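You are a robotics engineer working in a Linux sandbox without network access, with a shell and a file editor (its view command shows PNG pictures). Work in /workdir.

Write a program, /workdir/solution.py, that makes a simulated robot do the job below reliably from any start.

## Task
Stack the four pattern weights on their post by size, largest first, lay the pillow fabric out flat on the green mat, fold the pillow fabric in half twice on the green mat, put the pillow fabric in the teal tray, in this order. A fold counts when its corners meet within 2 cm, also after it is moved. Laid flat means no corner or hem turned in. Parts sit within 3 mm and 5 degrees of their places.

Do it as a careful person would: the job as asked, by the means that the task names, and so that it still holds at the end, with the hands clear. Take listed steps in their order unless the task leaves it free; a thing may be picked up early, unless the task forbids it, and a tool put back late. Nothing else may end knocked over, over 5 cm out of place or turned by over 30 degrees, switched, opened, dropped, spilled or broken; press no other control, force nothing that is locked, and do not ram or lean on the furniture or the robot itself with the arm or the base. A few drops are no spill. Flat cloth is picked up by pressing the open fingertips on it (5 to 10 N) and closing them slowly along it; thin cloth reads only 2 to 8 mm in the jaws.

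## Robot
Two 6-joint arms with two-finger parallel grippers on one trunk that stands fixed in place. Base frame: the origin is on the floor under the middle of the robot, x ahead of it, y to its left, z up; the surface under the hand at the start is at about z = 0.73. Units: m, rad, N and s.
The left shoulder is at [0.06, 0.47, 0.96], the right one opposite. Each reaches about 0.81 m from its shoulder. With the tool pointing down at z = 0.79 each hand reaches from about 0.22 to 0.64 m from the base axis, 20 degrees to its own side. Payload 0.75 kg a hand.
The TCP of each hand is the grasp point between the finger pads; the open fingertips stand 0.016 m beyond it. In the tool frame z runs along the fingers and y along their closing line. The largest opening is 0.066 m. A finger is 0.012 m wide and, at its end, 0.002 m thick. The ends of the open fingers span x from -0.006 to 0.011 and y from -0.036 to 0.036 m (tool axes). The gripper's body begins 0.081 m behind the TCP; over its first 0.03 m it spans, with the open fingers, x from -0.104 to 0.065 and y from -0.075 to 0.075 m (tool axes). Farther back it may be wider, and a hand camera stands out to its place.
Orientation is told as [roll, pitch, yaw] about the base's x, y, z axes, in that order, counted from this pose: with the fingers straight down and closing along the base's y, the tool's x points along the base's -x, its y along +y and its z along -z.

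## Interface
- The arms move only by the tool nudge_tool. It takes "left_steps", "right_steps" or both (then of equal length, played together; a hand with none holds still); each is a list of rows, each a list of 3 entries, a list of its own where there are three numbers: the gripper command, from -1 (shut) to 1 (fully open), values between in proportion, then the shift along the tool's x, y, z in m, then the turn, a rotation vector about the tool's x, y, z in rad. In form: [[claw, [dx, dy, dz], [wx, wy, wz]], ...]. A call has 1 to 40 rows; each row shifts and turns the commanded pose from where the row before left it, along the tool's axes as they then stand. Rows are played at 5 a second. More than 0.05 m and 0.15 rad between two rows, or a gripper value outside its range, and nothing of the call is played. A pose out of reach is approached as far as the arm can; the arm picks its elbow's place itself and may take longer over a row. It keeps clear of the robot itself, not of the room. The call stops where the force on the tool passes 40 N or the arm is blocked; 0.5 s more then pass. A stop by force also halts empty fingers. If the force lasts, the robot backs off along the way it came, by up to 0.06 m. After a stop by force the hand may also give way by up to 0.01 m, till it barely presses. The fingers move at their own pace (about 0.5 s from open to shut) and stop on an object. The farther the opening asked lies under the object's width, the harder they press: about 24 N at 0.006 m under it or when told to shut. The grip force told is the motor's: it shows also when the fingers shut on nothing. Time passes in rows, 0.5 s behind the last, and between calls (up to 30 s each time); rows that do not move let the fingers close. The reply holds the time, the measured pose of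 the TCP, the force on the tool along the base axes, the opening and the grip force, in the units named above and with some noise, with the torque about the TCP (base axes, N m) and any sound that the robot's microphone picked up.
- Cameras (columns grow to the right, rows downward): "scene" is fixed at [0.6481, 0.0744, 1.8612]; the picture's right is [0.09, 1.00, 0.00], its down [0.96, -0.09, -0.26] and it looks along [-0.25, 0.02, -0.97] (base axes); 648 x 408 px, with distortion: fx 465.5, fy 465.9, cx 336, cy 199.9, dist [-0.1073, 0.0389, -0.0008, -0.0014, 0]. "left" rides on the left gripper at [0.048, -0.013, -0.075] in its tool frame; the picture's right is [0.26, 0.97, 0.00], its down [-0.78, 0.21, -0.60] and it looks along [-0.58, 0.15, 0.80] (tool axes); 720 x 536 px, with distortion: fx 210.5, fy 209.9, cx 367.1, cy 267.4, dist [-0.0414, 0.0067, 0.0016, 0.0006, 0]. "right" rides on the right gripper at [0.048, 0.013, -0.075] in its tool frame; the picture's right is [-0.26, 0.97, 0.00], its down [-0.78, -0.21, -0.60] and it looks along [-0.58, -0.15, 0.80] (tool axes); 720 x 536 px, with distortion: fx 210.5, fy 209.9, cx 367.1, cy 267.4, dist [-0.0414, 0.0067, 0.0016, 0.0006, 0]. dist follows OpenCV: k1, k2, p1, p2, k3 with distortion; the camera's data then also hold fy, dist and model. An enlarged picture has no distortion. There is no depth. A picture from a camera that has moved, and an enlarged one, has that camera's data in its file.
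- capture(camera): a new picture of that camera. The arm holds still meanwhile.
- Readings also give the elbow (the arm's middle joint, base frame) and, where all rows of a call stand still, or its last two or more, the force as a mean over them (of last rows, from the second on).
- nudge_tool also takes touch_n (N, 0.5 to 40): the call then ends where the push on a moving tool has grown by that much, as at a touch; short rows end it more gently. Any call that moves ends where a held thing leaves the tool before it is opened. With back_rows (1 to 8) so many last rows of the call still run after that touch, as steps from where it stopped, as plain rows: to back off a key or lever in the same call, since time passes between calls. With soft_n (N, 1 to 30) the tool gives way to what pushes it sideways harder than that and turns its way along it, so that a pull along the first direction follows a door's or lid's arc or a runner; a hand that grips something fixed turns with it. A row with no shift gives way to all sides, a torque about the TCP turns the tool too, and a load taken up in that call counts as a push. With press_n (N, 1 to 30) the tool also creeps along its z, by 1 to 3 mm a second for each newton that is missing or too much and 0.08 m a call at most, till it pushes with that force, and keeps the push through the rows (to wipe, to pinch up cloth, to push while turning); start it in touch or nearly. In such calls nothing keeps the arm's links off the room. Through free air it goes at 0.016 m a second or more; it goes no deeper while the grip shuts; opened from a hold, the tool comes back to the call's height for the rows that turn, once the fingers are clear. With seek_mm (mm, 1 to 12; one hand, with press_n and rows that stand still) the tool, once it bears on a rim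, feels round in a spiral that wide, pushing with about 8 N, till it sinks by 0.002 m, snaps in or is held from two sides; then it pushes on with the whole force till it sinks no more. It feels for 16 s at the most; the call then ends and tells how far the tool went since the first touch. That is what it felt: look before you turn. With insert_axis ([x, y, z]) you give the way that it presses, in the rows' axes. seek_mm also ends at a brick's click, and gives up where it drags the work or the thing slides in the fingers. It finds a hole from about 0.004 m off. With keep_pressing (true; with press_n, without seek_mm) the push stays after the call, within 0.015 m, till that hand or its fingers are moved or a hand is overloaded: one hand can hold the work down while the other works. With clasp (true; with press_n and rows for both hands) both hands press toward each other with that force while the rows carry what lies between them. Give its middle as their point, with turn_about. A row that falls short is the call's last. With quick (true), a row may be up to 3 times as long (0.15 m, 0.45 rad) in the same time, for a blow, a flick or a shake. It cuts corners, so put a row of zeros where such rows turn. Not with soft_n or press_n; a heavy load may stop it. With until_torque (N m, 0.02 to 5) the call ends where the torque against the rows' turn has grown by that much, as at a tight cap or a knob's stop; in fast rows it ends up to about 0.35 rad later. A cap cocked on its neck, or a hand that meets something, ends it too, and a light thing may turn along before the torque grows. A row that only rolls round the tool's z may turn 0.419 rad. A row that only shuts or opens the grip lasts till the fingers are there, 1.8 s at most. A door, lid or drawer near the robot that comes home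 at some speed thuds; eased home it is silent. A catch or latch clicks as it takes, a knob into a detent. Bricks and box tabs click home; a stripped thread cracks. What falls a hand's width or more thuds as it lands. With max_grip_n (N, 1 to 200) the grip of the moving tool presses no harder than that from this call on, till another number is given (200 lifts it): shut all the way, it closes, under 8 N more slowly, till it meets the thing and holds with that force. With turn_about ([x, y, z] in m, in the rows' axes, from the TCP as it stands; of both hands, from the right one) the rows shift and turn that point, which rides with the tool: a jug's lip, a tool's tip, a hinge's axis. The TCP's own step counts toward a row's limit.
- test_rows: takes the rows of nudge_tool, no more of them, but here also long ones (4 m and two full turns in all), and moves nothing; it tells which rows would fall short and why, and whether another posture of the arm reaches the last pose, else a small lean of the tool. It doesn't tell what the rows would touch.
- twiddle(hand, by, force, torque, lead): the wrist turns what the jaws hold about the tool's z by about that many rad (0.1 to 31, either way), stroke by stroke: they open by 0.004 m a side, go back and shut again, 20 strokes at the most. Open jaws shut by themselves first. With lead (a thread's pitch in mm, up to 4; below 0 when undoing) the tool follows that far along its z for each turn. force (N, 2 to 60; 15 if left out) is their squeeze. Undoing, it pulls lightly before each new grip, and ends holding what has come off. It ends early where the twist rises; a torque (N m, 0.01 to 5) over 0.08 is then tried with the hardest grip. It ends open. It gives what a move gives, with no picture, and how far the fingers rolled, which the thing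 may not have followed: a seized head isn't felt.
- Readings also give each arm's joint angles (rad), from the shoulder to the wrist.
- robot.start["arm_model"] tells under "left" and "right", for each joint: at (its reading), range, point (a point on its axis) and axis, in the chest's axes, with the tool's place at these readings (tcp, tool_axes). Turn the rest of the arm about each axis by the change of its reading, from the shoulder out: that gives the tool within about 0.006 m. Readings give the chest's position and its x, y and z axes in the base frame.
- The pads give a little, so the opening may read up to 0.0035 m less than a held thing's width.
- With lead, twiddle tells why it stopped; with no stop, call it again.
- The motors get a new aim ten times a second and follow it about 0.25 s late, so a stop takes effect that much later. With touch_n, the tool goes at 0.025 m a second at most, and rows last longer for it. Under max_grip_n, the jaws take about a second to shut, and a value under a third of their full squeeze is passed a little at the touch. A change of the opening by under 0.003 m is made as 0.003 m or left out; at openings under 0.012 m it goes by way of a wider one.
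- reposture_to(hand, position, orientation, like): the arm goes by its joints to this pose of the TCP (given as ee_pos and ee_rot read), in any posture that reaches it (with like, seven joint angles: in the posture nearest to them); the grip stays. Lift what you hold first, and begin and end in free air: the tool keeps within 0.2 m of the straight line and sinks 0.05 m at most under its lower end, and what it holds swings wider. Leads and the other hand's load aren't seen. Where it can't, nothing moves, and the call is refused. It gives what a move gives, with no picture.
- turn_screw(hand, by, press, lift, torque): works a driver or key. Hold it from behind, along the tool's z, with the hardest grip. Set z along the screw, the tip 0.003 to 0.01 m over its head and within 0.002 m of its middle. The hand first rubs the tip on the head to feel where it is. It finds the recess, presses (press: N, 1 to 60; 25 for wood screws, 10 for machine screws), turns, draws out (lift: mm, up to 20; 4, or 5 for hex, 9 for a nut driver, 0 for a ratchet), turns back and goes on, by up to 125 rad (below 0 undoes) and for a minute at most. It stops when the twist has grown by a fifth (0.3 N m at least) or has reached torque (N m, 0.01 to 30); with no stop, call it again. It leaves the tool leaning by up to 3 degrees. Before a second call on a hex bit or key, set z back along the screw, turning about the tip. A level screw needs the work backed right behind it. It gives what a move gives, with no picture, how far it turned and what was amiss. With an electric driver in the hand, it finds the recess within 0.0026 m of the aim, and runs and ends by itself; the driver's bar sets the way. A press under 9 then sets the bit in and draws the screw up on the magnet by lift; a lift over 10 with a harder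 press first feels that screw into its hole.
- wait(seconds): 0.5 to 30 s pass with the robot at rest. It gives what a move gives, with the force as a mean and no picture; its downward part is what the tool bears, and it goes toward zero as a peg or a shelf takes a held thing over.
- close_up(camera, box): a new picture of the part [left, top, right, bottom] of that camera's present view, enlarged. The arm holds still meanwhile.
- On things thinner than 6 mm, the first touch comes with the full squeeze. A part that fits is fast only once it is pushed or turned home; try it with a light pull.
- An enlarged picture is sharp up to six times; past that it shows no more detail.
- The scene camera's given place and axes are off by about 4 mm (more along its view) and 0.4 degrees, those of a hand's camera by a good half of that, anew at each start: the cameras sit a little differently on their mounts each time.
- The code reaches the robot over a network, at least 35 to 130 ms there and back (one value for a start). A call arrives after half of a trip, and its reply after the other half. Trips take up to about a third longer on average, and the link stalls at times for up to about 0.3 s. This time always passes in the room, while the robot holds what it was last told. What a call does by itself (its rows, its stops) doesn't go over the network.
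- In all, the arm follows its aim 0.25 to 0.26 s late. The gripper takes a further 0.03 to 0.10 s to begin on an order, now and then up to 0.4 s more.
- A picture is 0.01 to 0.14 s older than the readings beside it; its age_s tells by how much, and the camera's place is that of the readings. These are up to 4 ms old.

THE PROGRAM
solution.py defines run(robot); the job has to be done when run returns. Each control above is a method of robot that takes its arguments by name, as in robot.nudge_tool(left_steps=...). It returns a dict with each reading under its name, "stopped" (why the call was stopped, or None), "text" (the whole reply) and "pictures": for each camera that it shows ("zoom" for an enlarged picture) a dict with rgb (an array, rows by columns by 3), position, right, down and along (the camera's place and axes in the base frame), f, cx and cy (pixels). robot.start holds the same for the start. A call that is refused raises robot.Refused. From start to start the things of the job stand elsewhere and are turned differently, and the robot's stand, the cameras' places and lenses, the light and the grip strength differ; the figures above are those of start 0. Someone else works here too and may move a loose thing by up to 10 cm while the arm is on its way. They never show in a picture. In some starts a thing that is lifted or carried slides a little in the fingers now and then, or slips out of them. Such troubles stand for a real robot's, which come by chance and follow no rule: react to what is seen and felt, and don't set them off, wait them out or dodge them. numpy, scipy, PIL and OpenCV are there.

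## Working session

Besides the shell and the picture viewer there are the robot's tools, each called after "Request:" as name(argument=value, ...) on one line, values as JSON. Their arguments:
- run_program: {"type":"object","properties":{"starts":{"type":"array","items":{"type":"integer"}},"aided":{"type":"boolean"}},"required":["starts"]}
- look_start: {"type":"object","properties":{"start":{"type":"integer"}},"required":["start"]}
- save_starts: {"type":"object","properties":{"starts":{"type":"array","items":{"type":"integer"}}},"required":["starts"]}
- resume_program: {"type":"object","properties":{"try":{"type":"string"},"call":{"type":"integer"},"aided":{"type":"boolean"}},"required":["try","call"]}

Start 0 reads:
t: 0.0
left_ee_pos: [0.3668, 0.1992, 1.008]
left_ee_rot: [0.011, 0.012, -0.003]
left_wrist_force: [0.5, 0.7, 0.3]
left_wrist_torque: [0.0, -0.03, -0.02]
left_opening: 0.066
left_gripper_force: 0.0
left_joint angles: [0.723, 0.188, 0.0, 1.503, 0.0, 1.468, 0.719]
left_elbow: [0.1459, 0.394, 1.2439]
right_ee_pos: [0.3344, -0.1113, 0.9864]
right_ee_rot: [-0.014, 0.01, 0.004]
right_wrist_force: [-0.7, 0.2, -0.2]
right_wrist_torque: [0.05, -0.03, 0.04]
right_opening: 0.066
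right_gripper_force: 0.0
right_joint angles: [0.918, 0.344, 0.0, 1.347, 0.0, 1.468, 0.915]
right_elbow: [0.1559, -0.3451, 1.222]
chest position: [-0.0002, 0.0, 0.9599]
chest axes: [[1.0, 0.0, 0.0], [0.0, 1.0, 0.0], [0.0, 0.0, 1.0]]
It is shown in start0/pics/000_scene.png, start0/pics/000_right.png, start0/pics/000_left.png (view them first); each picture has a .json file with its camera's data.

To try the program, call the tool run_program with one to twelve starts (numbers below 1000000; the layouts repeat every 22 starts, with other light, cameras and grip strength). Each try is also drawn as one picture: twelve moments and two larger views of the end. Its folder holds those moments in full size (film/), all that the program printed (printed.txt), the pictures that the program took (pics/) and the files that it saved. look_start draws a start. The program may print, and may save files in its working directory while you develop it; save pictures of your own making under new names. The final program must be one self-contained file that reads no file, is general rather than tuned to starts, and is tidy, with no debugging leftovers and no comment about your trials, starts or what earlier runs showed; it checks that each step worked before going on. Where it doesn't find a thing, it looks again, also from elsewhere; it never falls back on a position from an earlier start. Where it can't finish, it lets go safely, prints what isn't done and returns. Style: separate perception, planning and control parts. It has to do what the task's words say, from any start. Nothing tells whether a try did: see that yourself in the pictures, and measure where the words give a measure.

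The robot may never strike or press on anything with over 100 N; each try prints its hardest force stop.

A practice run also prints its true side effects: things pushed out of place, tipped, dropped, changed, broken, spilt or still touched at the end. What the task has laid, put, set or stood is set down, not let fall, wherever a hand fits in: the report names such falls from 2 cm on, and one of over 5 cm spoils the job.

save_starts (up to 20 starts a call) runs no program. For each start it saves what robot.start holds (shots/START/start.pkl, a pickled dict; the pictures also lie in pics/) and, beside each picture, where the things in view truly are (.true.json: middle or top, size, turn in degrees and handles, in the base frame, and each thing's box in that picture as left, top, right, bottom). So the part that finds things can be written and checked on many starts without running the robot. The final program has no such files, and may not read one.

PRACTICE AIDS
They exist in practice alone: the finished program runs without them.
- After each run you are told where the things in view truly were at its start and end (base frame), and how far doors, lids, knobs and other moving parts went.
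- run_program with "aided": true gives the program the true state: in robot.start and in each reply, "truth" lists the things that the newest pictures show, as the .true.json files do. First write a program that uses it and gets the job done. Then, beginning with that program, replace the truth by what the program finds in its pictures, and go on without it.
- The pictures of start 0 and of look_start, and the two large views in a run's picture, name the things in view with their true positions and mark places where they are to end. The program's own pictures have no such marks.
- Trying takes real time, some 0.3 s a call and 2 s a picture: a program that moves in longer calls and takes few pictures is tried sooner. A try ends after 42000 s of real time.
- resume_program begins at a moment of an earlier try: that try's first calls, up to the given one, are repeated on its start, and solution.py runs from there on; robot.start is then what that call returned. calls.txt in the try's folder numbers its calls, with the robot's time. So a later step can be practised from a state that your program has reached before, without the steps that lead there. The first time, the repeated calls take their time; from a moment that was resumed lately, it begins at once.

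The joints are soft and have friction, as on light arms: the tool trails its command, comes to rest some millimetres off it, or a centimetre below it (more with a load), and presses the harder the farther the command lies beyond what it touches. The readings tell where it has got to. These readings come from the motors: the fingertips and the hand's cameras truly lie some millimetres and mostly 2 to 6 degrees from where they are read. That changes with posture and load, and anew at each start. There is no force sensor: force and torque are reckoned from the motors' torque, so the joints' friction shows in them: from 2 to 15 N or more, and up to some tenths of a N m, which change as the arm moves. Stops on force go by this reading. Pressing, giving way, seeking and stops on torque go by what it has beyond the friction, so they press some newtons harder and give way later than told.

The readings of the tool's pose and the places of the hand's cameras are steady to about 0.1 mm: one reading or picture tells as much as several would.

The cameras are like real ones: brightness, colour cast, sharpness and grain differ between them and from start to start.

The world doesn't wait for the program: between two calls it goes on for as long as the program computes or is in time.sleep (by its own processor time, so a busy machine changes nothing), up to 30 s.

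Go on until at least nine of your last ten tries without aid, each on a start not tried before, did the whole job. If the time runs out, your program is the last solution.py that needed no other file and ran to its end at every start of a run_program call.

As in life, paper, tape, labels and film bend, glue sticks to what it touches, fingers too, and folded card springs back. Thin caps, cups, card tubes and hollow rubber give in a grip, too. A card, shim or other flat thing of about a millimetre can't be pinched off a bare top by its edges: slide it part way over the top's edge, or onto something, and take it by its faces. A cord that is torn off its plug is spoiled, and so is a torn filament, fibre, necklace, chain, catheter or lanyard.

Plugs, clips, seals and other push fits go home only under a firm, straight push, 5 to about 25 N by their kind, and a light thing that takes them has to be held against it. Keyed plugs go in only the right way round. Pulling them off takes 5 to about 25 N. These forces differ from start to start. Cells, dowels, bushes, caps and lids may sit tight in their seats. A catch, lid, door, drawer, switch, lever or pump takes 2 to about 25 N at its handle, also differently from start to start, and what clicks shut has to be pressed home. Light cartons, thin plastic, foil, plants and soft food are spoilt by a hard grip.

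```bash
cd /workdir && ls -laR . | head -50 && cat start0/pics/*.json; nproc; free -g; python3 -c "import cv2, scipy, numpy; print(cv2.__version__, scipy.__version__, numpy.__version__)"
```

```text
.:
total 16
drwxr-xr-x  4 agent agent 4096 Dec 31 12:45 .
drwxr-xr-x 22 root  root  4096 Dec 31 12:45 ..
drwxr-xr-x  2 agent agent 4096 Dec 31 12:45 pics
drwxr-xr-x  3 agent agent 4096 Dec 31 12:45 start0

./pics:
total 8
drwxr-xr-x 2 agent agent 4096 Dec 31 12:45 .
drwxr-xr-x 4 agent agent 4096 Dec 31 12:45 ..

./start0:
total 12
drwxr-xr-x 3 agent agent 4096 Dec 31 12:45 .
drwxr-xr-x 4 agent agent 4096 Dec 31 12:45 ..
drwxr-xr-x 2 agent agent 4096 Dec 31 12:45 pics

./start0/pics:
total 1388
drwxr-xr-x 2 agent agent   4096 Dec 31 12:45 .
drwxr-xr-x 3 agent agent   4096 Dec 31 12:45 ..
-rw-r--r-- 1 agent agent    274 Jan  1  1970 000_left.json
-rw-r--r-- 1 agent agent 615845 Jan  1  1970 000_left.png
-rw-r--r-- 1 agent agent    278 Jan  1  1970 000_right.json
-rw-r--r-- 1 agent agent 426528 Jan  1  1970 000_right.png
-rw-r--r-- 1 agent agent    277 Jan  1  1970 000_scene.json
-rw-r--r-- 1 agent agent 348932 Jan  1  1970 000_scene.png
{"position": [0.3195, 0.1869, 1.0831], "right": [-0.2551, 0.9668, 0.0144], "down": [0.7836, 0.198, 0.5887], "along": [0.5664, 0.1614, -0.8082], "f": 210.5, "cx": 367.1, "cy": 267.4, "fy": 209.9, "dist": [-0.0414, 0.0067, 0.0016, 0.0006, 0], "model": "radial", "age_s": 0.04}{"position": [0.2879, -0.099, 1.0615], "right": [0.2512, 0.9678, -0.0148], "down": [0.7835, -0.1943, 0.5902], "along": [0.5683, -0.1598, -0.8071], "f": 210.5, "cx": 367.1, "cy": 267.4, "fy": 209.9, "dist": [-0.0414, 0.0067, 0.0016, 0.0006, 0], "model": "radial", "age_s": 0.038}{"position": [0.6481, 0.0744, 1.8612], "right": [0.0926, 0.9957, 0.0], "down": [0.9626, -0.0895, -0.2559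], "along": [-0.2548, 0.0237, -0.9667], "f": 465.5, "cx": 336.0, "cy": 199.9, "fy": 465.9, "dist": [-0.1073, 0.0389, -0.0008, -0.0014, 0], "model": "radial", "age_s": 0.032}2
               total        used        free      shared  buff/cache   available
Mem:               3           0           3           0           0           3
Swap:              0           0           0
4.12.0 1.16.1 2.3.5
```

View /workdir/start0/pics/000_scene.png

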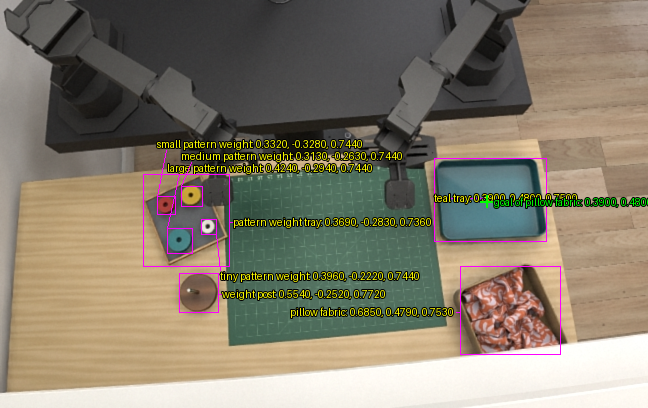

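View /workdir/start0/pics/000_right.png

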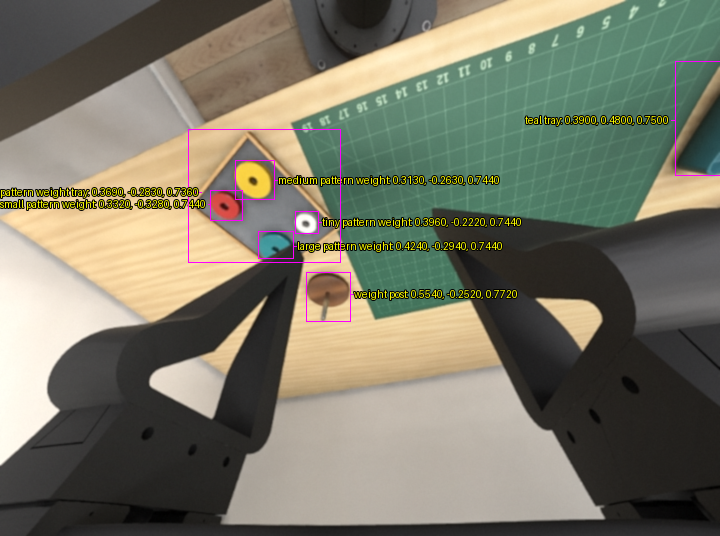

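View /workdir/start0/pics/000_left.png

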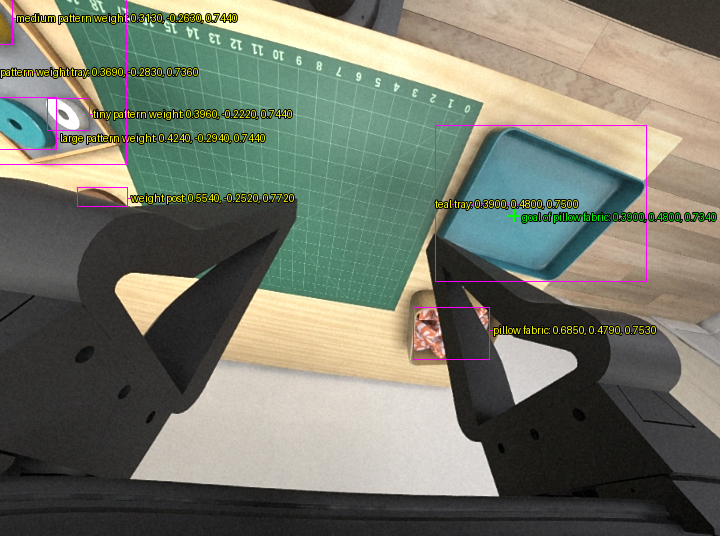

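Request:
save_starts(starts=[0,1,2,3,4,5,6,7,8,9,10,11,12,13,14,15,16,17,18,19])

```text
shots/0: start.pkl, pics/000_scene.true.json, pics/000_right.true.json, pics/000_left.true.json
shots/1: start.pkl, pics/000_scene.true.json, pics/000_right.true.json, pics/000_left.true.json
shots/2: start.pkl, pics/000_scene.true.json, pics/000_right.true.json, pics/000_left.true.json
shots/3: start.pkl, pics/000_scene.true.json, pics/000_right.true.json, pics/000_left.true.json
shots/4: start.pkl, pics/000_scene.true.json, pics/000_right.true.json, pics/000_left.true.json
shots/5: start.pkl, pics/000_scene.true.json, pics/000_right.true.json, pics/000_left.true.json
shots/6: start.pkl, pics/000_scene.true.json, pics/000_right.true.json, pics/000_left.true.json
shots/7: start.pkl, pics/000_scene.true.json, pics/000_right.true.json, pics/000_left.true.json
shots/8: start.pkl, pics/000_scene.true.json, pics/000_right.true.json, pics/000_left.true.json
shots/9: start.pkl, pics/000_scene.true.json, pics/000_right.true.json, pics/000_left.true.json
shots/10: start.pkl, pics/000_scene.true.json, pics/000_right.true.json, pics/000_left.true.json
shots/11: start.pkl, pics/000_scene.true.json, pics/000_right.true.json, pics/000_left.true.json
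shots/12: start.pkl, pics/000_scene.true.json, pics/000_right.true.json, pics/000_left.true.json
shots/13: start.pkl, pics/000_scene.true.json, pics/000_right.true.json, pics/000_left.true.json
shots/14: start.pkl, pics/000_scene.true.json, pics/000_right.true.json, pics/000_left.true.json
shots/15: start.pkl, pics/000_scene.true.json, pics/000_right.true.json, pics/000_left.true.json
shots/16: start.pkl, pics/000_scene.true.json, pics/000_right.true.json, pics/000_left.true.json
shots/17: start.pkl, pics/000_scene.true.json, pics/000_right.true.json, pics/000_left.true.json
shots/18: start.pkl, pics/000_scene.true.json, pics/000_right.true.json, pics/000_left.true.json
shots/19: start.pkl, pics/000_scene.true.json, pics/000_right.true.json, pics/000_left.true.json
```

Request:
save_starts(starts=[20,21])

```text
shots/20: start.pkl, pics/000_scene.true.json, pics/000_right.true.json, pics/000_left.true.json
shots/21: start.pkl, pics/000_scene.true.json, pics/000_right.true.json, pics/000_left.true.json
```

```bash
cd /workdir && ls shots/0/pics; cat shots/0/pics/000_scene.true.json; echo; python3 -c "
import pickle, numpy as np
s=pickle.load(open('shots/0/start.pkl','rb'))
for k,v in s.items():
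    if k=='pictures':
        for c,p in v.items():
            print(c,{a:(b.shape if hasattr(b,'shape') and b.ndim>1 else b) for a,b in p.items()})
    else: print(k,v)
"
```

```text
000_left.json
000_left.png
000_left.true.json
000_right.json
000_right.png
000_right.true.json
000_scene.json
000_scene.png
000_scene.true.json
{"time_s": 0.0, "things": [{"name": "weight post", "centre": [0.554, -0.252, 0.772], "size": [0.09, 0.09, 0.084], "yaw": 93.0, "tilt": 0, "foot_top_z": [0.73, 0.814], "box": [179, 273, 218, 312]}, {"name": "large pattern weight", "centre": [0.424, -0.294, 0.744], "size": [0.058, 0.058, 0.014], "yaw": -69.0, "tilt": 0, "foot_top_z": [0.737, 0.751], "box": [167, 228, 192, 253]}, {"name": "medium pattern weight", "centre": [0.313, -0.263, 0.744], "size": [0.05, 0.05, 0.014], "yaw": -69.0, "tilt": 0, "foot_top_z": [0.737, 0.751], "box": [181, 186, 202, 206]}, {"name": "small pattern weight", "centre": [0.332, -0.328, 0.744], "size": [0.042, 0.042, 0.014], "yaw": -79.0, "tilt": 0, "foot_top_z": [0.737, 0.751], "box": [157, 196, 175, 214]}, {"name": "tiny pattern weight", "centre": [0.396, -0.222, 0.744], "size": [0.034, 0.034, 0.014], "yaw": -69.0, "tilt": 0, "foot_top_z": [0.737, 0.751], "box": [201, 219, 216, 234]}, {"name": "pillow fabric", "centre": [0.685, 0.479, 0.753], "corners": [[0.573, 0.54, 0.739], [0.615, 0.371, 0.739], [0.809, 0.431, 0.747], [0.764, 0.585, 0.762]], "top_z": 0.794, "own_corners": [[0.739, 0.59, 0.745], [0.573, 0.54, 0.739], [0.615, 0.371, 0.739], [0.809, 0.431, 0.747]], "lies_open": 0.27, "box": [460, 266, 560, 354]}, {"name": "green mat", "top": [0.475, 0.075, 0.73], "size": [0.52, 0.42], "yaw": 90.0}, {"name": "fabric tray", "top": [0.39, 0.48, 0.734], "size": [0.254, 0.194], "yaw": -93.0}, {"name": "pattern weight tray",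 "centre": [0.369, -0.283, 0.736], "size": [0.16, 0.18, 0.012], "yaw": -69.0, "tilt": 0, "foot_top_z": [0.73, 0.742], "box": [143, 174, 229, 266]}, {"name": "teal tray", "centre": [0.39, 0.48, 0.75], "size": [0.26, 0.2, 0.04], "yaw": -93.0, "tilt": 0, "foot_top_z": [0.73, 0.77], "box": [434, 158, 546, 241]}]}
stopped None
text t: 0.0
left_ee_pos: [0.3668, 0.1992, 1.008]
left_ee_rot: [0.011, 0.012, -0.003]
left_wrist_force: [0.5, 0.7, 0.3]
left_wrist_torque: [0.0, -0.03, -0.02]
left_opening: 0.066
left_gripper_force: 0.0
left_joint angles: [0.723, 0.188, 0.0, 1.503, 0.0, 1.468, 0.719]
left_elbow: [0.1459, 0.394, 1.2439]
right_ee_pos: [0.3344, -0.1113, 0.9864]
right_ee_rot: [-0.014, 0.01, 0.004]
right_wrist_force: [-0.7, 0.2, -0.2]
right_wrist_torque: [0.05, -0.03, 0.04]
right_opening: 0.066
right_gripper_force: 0.0
right_joint angles: [0.918, 0.344, 0.0, 1.347, 0.0, 1.468, 0.915]
right_elbow: [0.1559, -0.3451, 1.222]
chest position: [-0.0002, 0.0, 0.9599]
chest axes: [[1.0, 0.0, 0.0], [0.0, 1.0, 0.0], [0.0, 0.0, 1.0]]
t 0.0
left_ee_pos [0.3668, 0.1992, 1.008]
left_ee_rot [0.011, 0.012, -0.003]
left_wrist_force [0.5, 0.7, 0.3]
left_wrist_torque [0.0, -0.03, -0.02]
left_opening 0.066
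left_gripper_force 0.0
left_joint angles [0.723, 0.188, 0.0, 1.503, 0.0, 1.468, 0.719]
left_elbow [0.1459, 0.394, 1.2439]
right_ee_pos [0.3344, -0.1113, 0.9864]
right_ee_rot [-0.014, 0.01, 0.004]
right_wrist_force [-0.7, 0.2, -0.2]
right_wrist_torque [0.05, -0.03, 0.04]
right_opening 0.066
right_gripper_force 0.0
right_joint angles [0.918, 0.344, 0.0, 1.347, 0.0, 1.468, 0.915]
right_elbow [0.1559, -0.3451, 1.222]
chest position [-0.0002, 0.0, 0.9599]
chest axes [[1.0, 0.0, 0.0], [0.0, 1.0, 0.0], [0.0, 0.0, 1.0]]
scene {'position': array([0.6481, 0.0744, 1.8612]), 'right': array([0.0926, 0.9957, 0.    ]), 'down': array([ 0.9626, -0.0895, -0.2559]), 'along': array([-0.2548,  0.0237, -0.9667]), 'f': 465.5, 'cx': 336.0, 'cy': 199.9, 'fy': 465.9, 'dist': array([-0.1073,  0.0389, -0.0008, -0.0014,  0.    ]), 'model': 'radial', 'age_s': 0.032, 'rgb': (408, 648, 3)}
right {'position': array([ 0.2879, -0.099 ,  1.0615]), 'right': array([ 0.2512,  0.9678, -0.0148]), 'down': array([ 0.7835, -0.1943,  0.5902]), 'along': array([ 0.5683, -0.1598, -0.8071]), 'f': 210.5, 'cx': 367.1, 'cy': 267.4, 'fy': 209.9, 'dist': array([-0.0414,  0.0067,  0.0016,  0.0006,  0.    ]), 'model': 'radial', 'age_s': 0.038, 'rgb': (536, 720, 3)}
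left {'position': array([0.3195, 0.1869, 1.0831]), 'right': array([-0.2551,  0.9668,  0.0144]), 'down': array([0.7836, 0.198 , 0.5887]), 'along': array([ 0.5664,  0.1614, -0.8082]), 'f': 210.5, 'cx': 367.1, 'cy': 267.4, 'fy': 209.9, 'dist': array([-0.0414,  0.0067,  0.0016,  0.0006,  0.    ]), 'model': 'radial', 'age_s': 0.04, 'rgb': (536, 720, 3)}
arm_model {'left': {'at': [0.72292, 0.18797, 0.0, 1.50255, 0.0007, 1.4673, 0.71908], 'range': [[-3.05433, 3.05433], [-1.81514, 1.22173], [0.0, 0.0], [0.03491, 3.10669], [-3.05433, 3.05433], [-1.8326, 2.19911], [-3.05433, 3.05433]], 'point': [[0.06, 0.47, -0.048], [0.06, 0.47, 0.0], [0.06, 0.47, 0.0], [0.1459, 0.3942, 0.2836], [0.2948, 0.2628, 0.2597], [0.3693, 0.1972, 0.2478], [0.3679, 0.1982, 0.143]], 'axis': [[0.0, 0.0, -1.0], [0.6616, 0.7499, 0.0], [0.0, 0.0, 0.0], [0.6616, 0.7499, 0.0], [-0.7445, 0.6569, 0.1194], [0.6615, 0.7499, -0.0006], [0.0126, -0.0103, 0.9999]], 'slides': [False, False, False, False, False, False, False], 'tcp': [0.3668, 0.1992, 0.048], 'tool_axes': [[-0.9999, 0.003, 0.0118], [0.0031, 0.9999, 0.0103], [-0.0118, 0.0103, -0.9999]]}, 'right': {'at': [0.91787, 0.344, 0.0, 1.34722, 0.00035, 1.46782, 0.91385], 'range': [[-3.05433, 3.05433], [-1.81514, 1.22173], [0.0, 0.0], [0.03491, 3.10669], [-3.05433, 3.05433], [-1.8326, 2.19911], [-3.05433, 3.05433]], 'point': [[0.06, -0.47, -0.0481], [0.06, -0.47, 0.0], [0.06, -0.47, 0.0], [0.1555, -0.3451, 0.2623], [0.2761, -0.1874, 0.2383], [0.3364, -0.1085, 0.2263], [0.3353, -0.1099, 0.1216]], 'axis': [[0.0, 0.0, 1.0], [-0.7943, 0.6075, 0.0], [0.0, 0.0, 0.0], [-0.7943, 0.6075, 0.0], [0.6031, 0.7886, -0.1201], [-0.7943, 0.6075, 0.0003], [-0.0108, -0.0136, -0.9998]], 'slides': [False, False, False, False, False, False, False], 'tcp': [0.3343, -0.1112, 0.0266], 'tool_axes':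 [[-0.9999, -0.0032, 0.0101], [-0.0033, 0.9999, -0.0136], [-0.01, -0.0136, -0.9999]]}}
```

```bash
cd /workdir && mkdir -p tmp && python3 -c "
import json, numpy as np, pickle
from PIL import Image, ImageDraw
for i in range(22):
    t=json.load(open(f'shots/{i}/pics/000_scene.true.json'))
    s=pickle.load(open(f'shots/{i}/start.pkl','rb'))
    print('==',i, s['pictures']['scene']['position'], s['pictures']['scene']['along'],s['pictures']['scene']['f'],s['pictures']['scene']['rgb'].shape, s['chest position'], s['pictures']['left']['f'], s['pictures']['left']['rgb'].shape)
    for th in t['things']:
        if th['name']=='pillow fabric':
            print('  ',th['name'],th['centre'],th['top_z'],th['lies_open'])
        else: print('  ',th['name'],th.get('centre',th.get('top')),th['size'],th['yaw'])
for k in range(2):
    M=Image.new('RGB',(648*3,408*4))
    for j in range(12):
        i=k*12+j
        if i>=22: break
        s=pickle.load(open(f'shots/{i}/start.pkl','rb'))
        im=Image.fromarray(s['pictures']['scene']['rgb']); ImageDraw.Draw(im).text((5,5),str(i),fill=(255,255,0))
        M.paste(im,(648*(j%3),408*(j//3)))
    M.save(f'tmp/m{k}.png')
"
```

```text
== 0 [0.6481 0.0744 1.8612] [-0.2548  0.0237 -0.9667] 465.5 (408, 648, 3) [-0.0002, 0.0, 0.9599] 210.5 (536, 720, 3)
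   weight post [0.554, -0.252, 0.772] [0.09, 0.09, 0.084] 93.0
   large pattern weight [0.424, -0.294, 0.744] [0.058, 0.058, 0.014] -69.0
   medium pattern weight [0.313, -0.263, 0.744] [0.05, 0.05, 0.014] -69.0
   small pattern weight [0.332, -0.328, 0.744] [0.042, 0.042, 0.014] -79.0
   tiny pattern weight [0.396, -0.222, 0.744] [0.034, 0.034, 0.014] -69.0
   pillow fabric [0.685, 0.479, 0.753] 0.794 0.27
   green mat [0.475, 0.075, 0.73] [0.52, 0.42] 90.0
   fabric tray [0.39, 0.48, 0.734] [0.254, 0.194] -93.0
   pattern weight tray [0.369, -0.283, 0.736] [0.16, 0.18, 0.012] -69.0
   teal tray [0.39, 0.48, 0.75] [0.26, 0.2, 0.04] -93.0
== 1 [0.661  0.2857 1.7997] [-0.2712 -0.223  -0.9363] 328.1 (408, 648, 3) [0.0001, 0.0001, 0.96] 210.5 (536, 720, 3)
   weight post [0.565, -0.33, 0.772] [0.09, 0.09, 0.084] -36.0
   large pattern weight [0.407, -0.416, 0.744] [0.058, 0.058, 0.014] -94.0
   medium pattern weight [0.318, -0.342, 0.744] [0.05, 0.05, 0.014] -94.0
   small pattern weight [0.332, -0.428, 0.744] [0.042, 0.042, 0.014] -92.0
   tiny pattern weight [0.412, -0.339, 0.744] [0.034, 0.034, 0.014] -94.0
   pillow fabric [0.647, 0.384, 0.753] 0.794 0.28
   green mat [0.475, -0.025, 0.73] [0.52, 0.42] 90.0
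   fabric tray [0.37, 0.328, 0.734] [0.254, 0.194] -85.0
   pattern weight tray [0.362, -0.383, 0.736] [0.16, 0.18, 0.012] -94.0
   teal tray [0.37, 0.328, 0.75] [0.26, 0.2, 0.04] -85.0
== 2 [ 0.6175 -0.2274  1.8434] [-0.2232  0.2018 -0.9536] 323.7 (408, 648, 3) [-0.0, 0.0, 0.9601] 210.5 (536, 720, 3)
   weight post [0.533, -0.404, 0.772] [0.09, 0.09, 0.084] 109.0
   large pattern weight [0.398, -0.451, 0.744] [0.058, 0.058, 0.014] -98.0
   medium pattern weight [0.315, -0.371, 0.744] [0.05, 0.05, 0.014] -98.0
   small pattern weight [0.305, -0.449, 0.744] [0.042, 0.042, 0.014] -98.0
   tiny pattern weight [0.409, -0.375, 0.744] [0.034, 0.034, 0.014] -98.0
   pillow fabric [0.696, 0.342, 0.753] 0.794 0.27
   green mat [0.475, -0.025, 0.73] [0.52, 0.42] 90.0
   fabric tray [0.383, 0.321, 0.734] [0.254, 0.194] -81.0
   pattern weight tray [0.356, -0.415, 0.736] [0.16, 0.18, 0.012] -98.0
   teal tray [0.383, 0.321, 0.75] [0.26, 0.2, 0.04] -81.0
== 3 [ 0.5416 -0.2777  1.8042] [-0.0799  0.331  -0.9402] 335.5 (408, 648, 3) [-0.0002, 0.0001, 0.96] 210.5 (536, 720, 3)
   weight post [0.569, -0.28, 0.772] [0.09, 0.09, 0.084] -178.0
   large pattern weight [0.437, -0.342, 0.744] [0.058, 0.058, 0.014] -105.0
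   medium pattern weight [0.365, -0.253, 0.744] [0.05, 0.05, 0.014] -105.0
   small pattern weight [0.331, -0.317, 0.744] [0.042, 0.042, 0.014] -63.0
   tiny pattern weight [0.457, -0.268, 0.744] [0.034, 0.034, 0.014] -105.0
   pillow fabric [0.679, 0.483, 0.753] 0.794 0.28
   green mat [0.475, 0.075, 0.73] [0.52, 0.42] 90.0
   fabric tray [0.384, 0.413, 0.734] [0.254, 0.194] -91.0
   teal tray [0.384, 0.413, 0.75] [0.26, 0.2, 0.04] -91.0
   pattern weight tray [0.399, -0.301, 0.736] [0.16, 0.18, 0.012] -105.0
   remnant basket [0.681, 0.48, 0.76] [0.2, 0.22, 0.06] -80.0
== 4 [ 0.6525 -0.0852  1.8594] [-0.2666  0.1055 -0.958 ] 377.4 (408, 648, 3) [-0.0001, 0.0001, 0.9601] 210.5 (536, 720, 3)
   weight post [0.562, -0.352, 0.772] [0.09, 0.09, 0.084] 2.0
   large pattern weight [0.422, -0.427, 0.744] [0.058, 0.058, 0.014] 68.0
   medium pattern weight [0.327, -0.363, 0.744] [0.05, 0.05, 0.014] -77.0
   small pattern weight [0.344, -0.439, 0.744] [0.042, 0.042, 0.014] -77.0
   tiny pattern weight [0.415, -0.334, 0.744] [0.034, 0.034, 0.014] -77.0
   pillow fabric [0.63, 0.399, 0.753] 0.794 0.27
   green mat [0.475, -0.025, 0.73] [0.52, 0.42] 90.0
   fabric tray [0.368, 0.356, 0.734] [0.254, 0.194] -88.0
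   teal tray [0.368, 0.356, 0.75] [0.26, 0.2, 0.04] -88.0
   pattern weight tray [0.38, -0.39, 0.736] [0.16, 0.18, 0.012] -77.0
== 5 [ 0.435  -0.067   1.8951] [-0.0788  0.111  -0.9907] 316.4 (408, 648, 3) [-0.0001, -0.0001, 0.96] 210.5 (536, 720, 3)
   weight post [0.574, -0.277, 0.772] [0.09, 0.09, 0.084] -60.0
   large pattern weight [0.427, -0.377, 0.744] [0.058, 0.058, 0.014] -82.0
   medium pattern weight [0.344, -0.328, 0.744] [0.05, 0.05, 0.014] -149.0
   small pattern weight [0.337, -0.4, 0.744] [0.042, 0.042, 0.014] -82.0
   tiny pattern weight [0.419, -0.289, 0.744] [0.034, 0.034, 0.014] 31.0
   pillow fabric [0.681, 0.433, 0.753] 0.794 0.27
   green mat [0.475, 0.025, 0.73] [0.52, 0.42] 90.0
   fabric tray [0.385, 0.411, 0.734] [0.254, 0.194] -86.0
   pattern weight tray [0.377, -0.354, 0.736] [0.16, 0.18, 0.012] -82.0
== 6 [ 0.6269 -0.1162  1.887 ] [-0.2428  0.1411 -0.9598] 358.3 (408, 648, 3) [-0.0, 0.0002, 0.96] 210.5 (536, 720, 3)
   weight post [0.544, -0.309, 0.772] [0.09, 0.09, 0.084] -153.0
   large pattern weight [0.416, -0.442, 0.744] [0.058, 0.058, 0.014] -94.0
   medium pattern weight [0.328, -0.368, 0.744] [0.05, 0.05, 0.014] -94.0
   small pattern weight [0.325, -0.454, 0.744] [0.042, 0.042, 0.014] -151.0
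   tiny pattern weight [0.421, -0.365, 0.744] [0.034, 0.034, 0.014] -94.0
   pillow fabric [0.656, 0.328, 0.753] 0.794 0.27
   green mat [0.475, -0.025, 0.73] [0.52, 0.42] 90.0
   fabric tray [0.366, 0.381, 0.734] [0.254, 0.194] -96.0
   teal tray [0.366, 0.381, 0.75] [0.26, 0.2, 0.04] -96.0
   pattern weight tray [0.371, -0.409, 0.736] [0.16, 0.18, 0.012] -94.0
== 7 [ 0.3185 -0.2058  2.2338] [ 0.0794  0.113  -0.9904] 452.8 (408, 648, 3) [-0.0002, -0.0002, 0.9599] 210.5 (536, 720, 3)
   weight post [0.573, -0.366, 0.772] [0.09, 0.09, 0.084] 131.0
   large pattern weight [0.403, -0.447, 0.744] [0.058, 0.058, 0.014] -94.0
   medium pattern weight [0.324, -0.37, 0.744] [0.05, 0.05, 0.014] 111.0
   small pattern weight [0.325, -0.443, 0.744] [0.042, 0.042, 0.014] 1.0
   tiny pattern weight [0.408, -0.371, 0.744] [0.034, 0.034, 0.014] -94.0
   pillow fabric [0.65, 0.318, 0.753] 0.794 0.27
   green mat [0.475, -0.025, 0.73] [0.52, 0.42] 90.0
   fabric tray [0.394, 0.366, 0.734] [0.254, 0.194] -94.0
   pattern weight tray [0.358, -0.414, 0.736] [0.16, 0.18, 0.012] -94.0
   teal tray [0.394, 0.366, 0.75] [0.26, 0.2, 0.04] -94.0
   remnant basket [0.65, 0.315, 0.76] [0.2, 0.22, 0.06] -100.0
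== 8 [0.3482 0.3085 1.8482] [ 0.0547 -0.284  -0.9573] 301.7 (408, 648, 3) [0.0001, 0.0001, 0.9599] 210.5 (536, 720, 3)
   weight post [0.56, -0.364, 0.772] [0.09, 0.09, 0.084] -36.0
   large pattern weight [0.422, -0.431, 0.744] [0.058, 0.058, 0.014] -90.0
   medium pattern weight [0.329, -0.364, 0.744] [0.05, 0.05, 0.014] -90.0
   small pattern weight [0.329, -0.442, 0.744] [0.042, 0.042, 0.014] -90.0
   tiny pattern weight [0.407, -0.353, 0.744] [0.034, 0.034, 0.014] -172.0
   pillow fabric [0.647, 0.311, 0.753] 0.794 0.28
   green mat [0.475, -0.025, 0.73] [0.52, 0.42] 90.0
   fabric tray [0.398, 0.363, 0.734] [0.254, 0.194] -87.0
   pattern weight tray [0.375, -0.401, 0.736] [0.16, 0.18, 0.012] -90.0
== 9 [ 0.6028 -0.2381  1.8671] [-0.1517  0.2415 -0.9585] 287.3 (408, 648, 3) [0.0, 0.0, 0.9603] 210.5 (536, 720, 3)
   weight post [0.588, -0.411, 0.772] [0.09, 0.09, 0.084] -172.0
   large pattern weight [0.381, -0.424, 0.744] [0.058, 0.058, 0.014] 70.0
   medium pattern weight [0.339, -0.336, 0.744] [0.05, 0.05, 0.014] -109.0
   small pattern weight [0.313, -0.41, 0.744] [0.042, 0.042, 0.014] -109.0
   tiny pattern weight [0.429, -0.358, 0.744] [0.034, 0.034, 0.014] -109.0
   pillow fabric [0.633, 0.353, 0.753] 0.794 0.27
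   green mat [0.475, -0.025, 0.73] [0.52, 0.42] 90.0
   fabric tray [0.367, 0.395, 0.734] [0.254, 0.194] -91.0
   pattern weight tray [0.37, -0.387, 0.736] [0.16, 0.18, 0.012] -109.0
== 10 [ 0.2707 -0.2134  1.845 ] [ 0.1109  0.2176 -0.9697] 336.3 (408, 648, 3) [-0.0001, 0.0, 0.96] 210.5 (536, 720, 3)
   weight post [0.583, -0.274, 0.772] [0.09, 0.09, 0.084] 79.0
   large pattern weight [0.467, -0.388, 0.744] [0.058, 0.058, 0.014] -84.0
   medium pattern weight [0.367, -0.329, 0.744] [0.05, 0.05, 0.014] -84.0
   small pattern weight [0.375, -0.407, 0.744] [0.042, 0.042, 0.014] -84.0
   tiny pattern weight [0.477, -0.314, 0.744] [0.034, 0.034, 0.014] 145.0
   pillow fabric [0.664, 0.413, 0.753] 0.794 0.27
   green mat [0.525, 0.025, 0.73] [0.52, 0.42] 90.0
   fabric tray [0.407, 0.382, 0.734] [0.254, 0.194] -88.0
   teal tray [0.407, 0.382, 0.75] [0.26, 0.2, 0.04] -88.0
   pattern weight tray [0.417, -0.363, 0.736] [0.16, 0.18, 0.012] -84.0
== 11 [ 0.5727 -0.1255  1.872 ] [-0.2085  0.125  -0.97  ] 358.6 (408, 648, 3) [0.0001, 0.0, 0.9601] 210.5 (536, 720, 3)
   weight post [0.55, -0.311, 0.772] [0.09, 0.09, 0.084] -159.0
   large pattern weight [0.385, -0.442, 0.744] [0.058, 0.058, 0.014] -89.0
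   medium pattern weight [0.291, -0.375, 0.744] [0.05, 0.05, 0.014] -89.0
   small pattern weight [0.277, -0.453, 0.744] [0.042, 0.042, 0.014] -16.0
   tiny pattern weight [0.394, -0.366, 0.744] [0.034, 0.034, 0.014] 1.0
   pillow fabric [0.659, 0.388, 0.753] 0.794 0.27
   green mat [0.475, -0.025, 0.73] [0.52, 0.42] 90.0
   fabric tray [0.379, 0.34, 0.734] [0.254, 0.194] -80.0
   pattern weight tray [0.338, -0.413, 0.736] [0.16, 0.18, 0.012] -89.0
   teal tray [0.379, 0.34, 0.75] [0.26, 0.2, 0.04] -80.0
== 12 [0.5268 0.068  1.9067] [-4.880e-02  2.000e-04 -9.988e-01] 420.2 (408, 648, 3) [-0.0001, -0.0001, 0.9599] 210.5 (536, 720, 3)
   weight post [0.611, -0.281, 0.772] [0.09, 0.09, 0.084] -6.0
   large pattern weight [0.476, -0.364, 0.744] [0.058, 0.058, 0.014] -85.0
   medium pattern weight [0.377, -0.305, 0.744] [0.05, 0.05, 0.014] -85.0
   small pattern weight [0.385, -0.383, 0.744] [0.042, 0.042, 0.014] -85.0
   tiny pattern weight [0.455, -0.307, 0.744] [0.034, 0.034, 0.014] 6.0
   pillow fabric [0.657, 0.45, 0.753] 0.794 0.27
   green mat [0.525, 0.025, 0.73] [0.52, 0.42] 90.0
   fabric tray [0.406, 0.435, 0.734] [0.254, 0.194] -88.0
   pattern weight tray [0.427, -0.339, 0.736] [0.16, 0.18, 0.012] -85.0
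   teal tray [0.406, 0.435, 0.75] [0.26, 0.2, 0.04] -88.0
== 13 [ 0.5647 -0.1237  1.8833] [-0.1086  0.0926 -0.9898] 373.6 (408, 648, 3) [-0.0001, -0.0001, 0.9601] 210.5 (536, 720, 3)
   weight post [0.573, -0.384, 0.772] [0.09, 0.09, 0.084] 38.0
   large pattern weight [0.407, -0.437, 0.744] [0.058, 0.058, 0.014] -86.0
   medium pattern weight [0.309, -0.376, 0.744] [0.05, 0.05, 0.014] -86.0
   small pattern weight [0.315, -0.454, 0.744] [0.042, 0.042, 0.014] -86.0
   tiny pattern weight [0.401, -0.36, 0.744] [0.034, 0.034, 0.014] -86.0
   pillow fabric [0.607, 0.377, 0.753] 0.794 0.27
   green mat [0.475, -0.025, 0.73] [0.52, 0.42] 90.0
   fabric tray [0.357, 0.369, 0.734] [0.254, 0.194] -91.0
   teal tray [0.357, 0.369, 0.75] [0.26, 0.2, 0.04] -91.0
   pattern weight tray [0.358, -0.41, 0.736] [0.16, 0.18, 0.012] -86.0
== 14 [ 0.5006 -0.3666  1.8291] [-0.0415  0.3365 -0.9408] 321.0 (408, 648, 3) [0.0002, -0.0001, 0.96] 210.5 (536, 720, 3)
   weight post [0.538, -0.327, 0.772] [0.09, 0.09, 0.084] -24.0
   large pattern weight [0.376, -0.44, 0.744] [0.058, 0.058, 0.014] -41.0
   medium pattern weight [0.298, -0.362, 0.744] [0.05, 0.05, 0.014] -91.0
   small pattern weight [0.296, -0.44, 0.744] [0.042, 0.042, 0.014] -91.0
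   tiny pattern weight [0.367, -0.346, 0.744] [0.034, 0.034, 0.014] 179.0
   pillow fabric [0.627, 0.394, 0.753] 0.794 0.28
   green mat [0.475, -0.025, 0.73] [0.52, 0.42] 90.0
   fabric tray [0.37, 0.39, 0.734] [0.254, 0.194] -90.0
   pattern weight tray [0.343, -0.401, 0.736] [0.16, 0.18, 0.012] -91.0
   teal tray [0.37, 0.39, 0.75] [0.26, 0.2, 0.04] -90.0
== 15 [ 0.4513 -0.1302  1.8893] [-0.0912  0.1565 -0.9835] 294.6 (408, 648, 3) [-0.0002, 0.0002, 0.9599] 210.5 (536, 720, 3)
   weight post [0.581, -0.327, 0.772] [0.09, 0.09, 0.084] 149.0
   large pattern weight [0.412, -0.375, 0.744] [0.058, 0.058, 0.014] -90.0
   medium pattern weight [0.319, -0.307, 0.744] [0.05, 0.05, 0.014] -90.0
   small pattern weight [0.319, -0.385, 0.744] [0.042, 0.042, 0.014] -90.0
   tiny pattern weight [0.433, -0.287, 0.744] [0.034, 0.034, 0.014] -94.0
   pillow fabric [0.671, 0.464, 0.753] 0.794 0.27
   green mat [0.475, 0.025, 0.73] [0.52, 0.42] 90.0
   fabric tray [0.386, 0.445, 0.734] [0.254, 0.194] -93.0
   pattern weight tray [0.365, -0.345, 0.736] [0.16, 0.18, 0.012] -90.0
== 16 [ 0.5718 -0.127   1.8744] [-0.1295  0.1237 -0.9838] 409.0 (408, 648, 3) [-0.0001, -0.0001, 0.9601] 210.5 (536, 720, 3)
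   weight post [0.544, -0.306, 0.772] [0.09, 0.09, 0.084] 114.0
   large pattern weight [0.413, -0.442, 0.744] [0.058, 0.058, 0.014] -95.0
   medium pattern weight [0.327, -0.365, 0.744] [0.05, 0.05, 0.014] -95.0
   small pattern weight [0.32, -0.443, 0.744] [0.042, 0.042, 0.014] -95.0
   tiny pattern weight [0.398, -0.353, 0.744] [0.034, 0.034, 0.014] 51.0
   pillow fabric [0.684, 0.364, 0.753] 0.794 0.27
   green mat [0.475, -0.025, 0.73] [0.52, 0.42] 90.0
   fabric tray [0.37, 0.356, 0.734] [0.254, 0.194] -90.0
   teal tray [0.37, 0.356, 0.75] [0.26, 0.2, 0.04] -90.0
   pattern weight tray [0.369, -0.407, 0.736] [0.16, 0.18, 0.012] -95.0
== 17 [ 0.646  -0.2072  1.8412] [-0.2567  0.2255 -0.9398] 330.3 (408, 648, 3) [0.0001, 0.0002, 0.9599] 210.5 (536, 720, 3)
   weight post [0.508, -0.39, 0.772] [0.09, 0.09, 0.084] -176.0
   large pattern weight [0.38, -0.424, 0.744] [0.058, 0.058, 0.014] -101.0
   medium pattern weight [0.302, -0.36, 0.744] [0.05, 0.05, 0.014] -94.0
   small pattern weight [0.297, -0.438, 0.744] [0.042, 0.042, 0.014] -94.0
   tiny pattern weight [0.396, -0.358, 0.744] [0.034, 0.034, 0.014] -94.0
   pillow fabric [0.654, 0.332, 0.753] 0.794 0.27
   green mat [0.475, -0.025, 0.73] [0.52, 0.42] 90.0
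   fabric tray [0.365, 0.376, 0.734] [0.254, 0.194] -93.0
   teal tray [0.365, 0.376, 0.75] [0.26, 0.2, 0.04] -93.0
   pattern weight tray [0.346, -0.401, 0.736] [0.16, 0.18, 0.012] -94.0
== 18 [ 0.4157 -0.4777  2.1531] [ 0.0489  0.3298 -0.9428] 454.8 (408, 648, 3) [-0.0002, -0.0002, 0.96] 210.5 (536, 720, 3)
   weight post [0.583, -0.378, 0.772] [0.09, 0.09, 0.084] -35.0
   large pattern weight [0.452, -0.415, 0.744] [0.058, 0.058, 0.014] -93.0
   medium pattern weight [0.366, -0.35, 0.744] [0.05, 0.05, 0.014] 42.0
   small pattern weight [0.359, -0.421, 0.744] [0.042, 0.042, 0.014] -93.0
   tiny pattern weight [0.456, -0.338, 0.744] [0.034, 0.034, 0.014] -93.0
   pillow fabric [0.634, 0.409, 0.753] 0.794 0.27
   green mat [0.475, -0.025, 0.73] [0.52, 0.42] 90.0
   fabric tray [0.378, 0.379, 0.734] [0.254, 0.194] -94.0
   pattern weight tray [0.407, -0.383, 0.736] [0.16, 0.18, 0.012] -93.0
== 19 [ 0.6437 -0.2096  2.2044] [-0.1566  0.1246 -0.9798] 510.7 (408, 648, 3) [-0.0001, -0.0001, 0.96] 210.5 (536, 720, 3)
   weight post [0.54, -0.35, 0.772] [0.09, 0.09, 0.084] 62.0
   large pattern weight [0.392, -0.431, 0.744] [0.058, 0.058, 0.014] -99.0
   medium pattern weight [0.311, -0.349, 0.744] [0.05, 0.05, 0.014] -99.0
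   small pattern weight [0.299, -0.426, 0.744] [0.042, 0.042, 0.014] -99.0
   tiny pattern weight [0.418, -0.368, 0.744] [0.034, 0.034, 0.014] -69.0
   pillow fabric [0.664, 0.326, 0.753] 0.794 0.27
   green mat [0.475, -0.025, 0.73] [0.52, 0.42] 90.0
   fabric tray [0.358, 0.355, 0.734] [0.254, 0.194] -89.0
   pattern weight tray [0.351, -0.394, 0.736] [0.16, 0.18, 0.012] -99.0
   teal tray [0.358, 0.355, 0.75] [0.26, 0.2, 0.04] -89.0
== 20 [ 0.6027 -0.2428  2.2186] [-0.1244  0.1246 -0.9844] 494.3 (408, 648, 3) [0.0002, 0.0, 0.96] 210.5 (536, 720, 3)
   weight post [0.549, -0.414, 0.772] [0.09, 0.09, 0.084] -23.0
   large pattern weight [0.388, -0.441, 0.744] [0.058, 0.058, 0.014] -93.0
   medium pattern weight [0.299, -0.368, 0.744] [0.05, 0.05, 0.014] -93.0
   small pattern weight [0.295, -0.446, 0.744] [0.042, 0.042, 0.014] -93.0
   tiny pattern weight [0.365, -0.366, 0.744] [0.034, 0.034, 0.014] 6.0
   pillow fabric [0.628, 0.343, 0.753] 0.794 0.28
   green mat [0.475, -0.025, 0.73] [0.52, 0.42] 90.0
   fabric tray [0.377, 0.359, 0.734] [0.254, 0.194] -86.0
   pattern weight tray [0.343, -0.409, 0.736] [0.16, 0.18, 0.012] -93.0
   teal tray [0.377, 0.359, 0.75] [0.26, 0.2, 0.04] -86.0
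   remnant basket [0.628, 0.34, 0.76] [0.2, 0.22, 0.06] -99.0
== 21 [0.6209 0.4086 1.84  ] [-0.2449 -0.2491 -0.937 ] 323.3 (408, 648, 3) [-0.0001, 0.0001, 0.9599] 210.5 (536, 720, 3)
   weight post [0.556, -0.243, 0.772] [0.09, 0.09, 0.084] 134.0
   large pattern weight [0.404, -0.331, 0.744] [0.058, 0.058, 0.014] -93.0
   medium pattern weight [0.315, -0.258, 0.744] [0.05, 0.05, 0.014] -93.0
   small pattern weight [0.317, -0.325, 0.744] [0.042, 0.042, 0.014] 107.0
   tiny pattern weight [0.377, -0.255, 0.744] [0.034, 0.034, 0.014] -66.0
   pillow fabric [0.693, 0.452, 0.753] 0.794 0.27
   green mat [0.475, 0.075, 0.73] [0.52, 0.42] 90.0
   fabric tray [0.389, 0.5, 0.734] [0.254, 0.194] -90.0
   pattern weight tray [0.359, -0.299, 0.736] [0.16, 0.18, 0.012] -93.0
```

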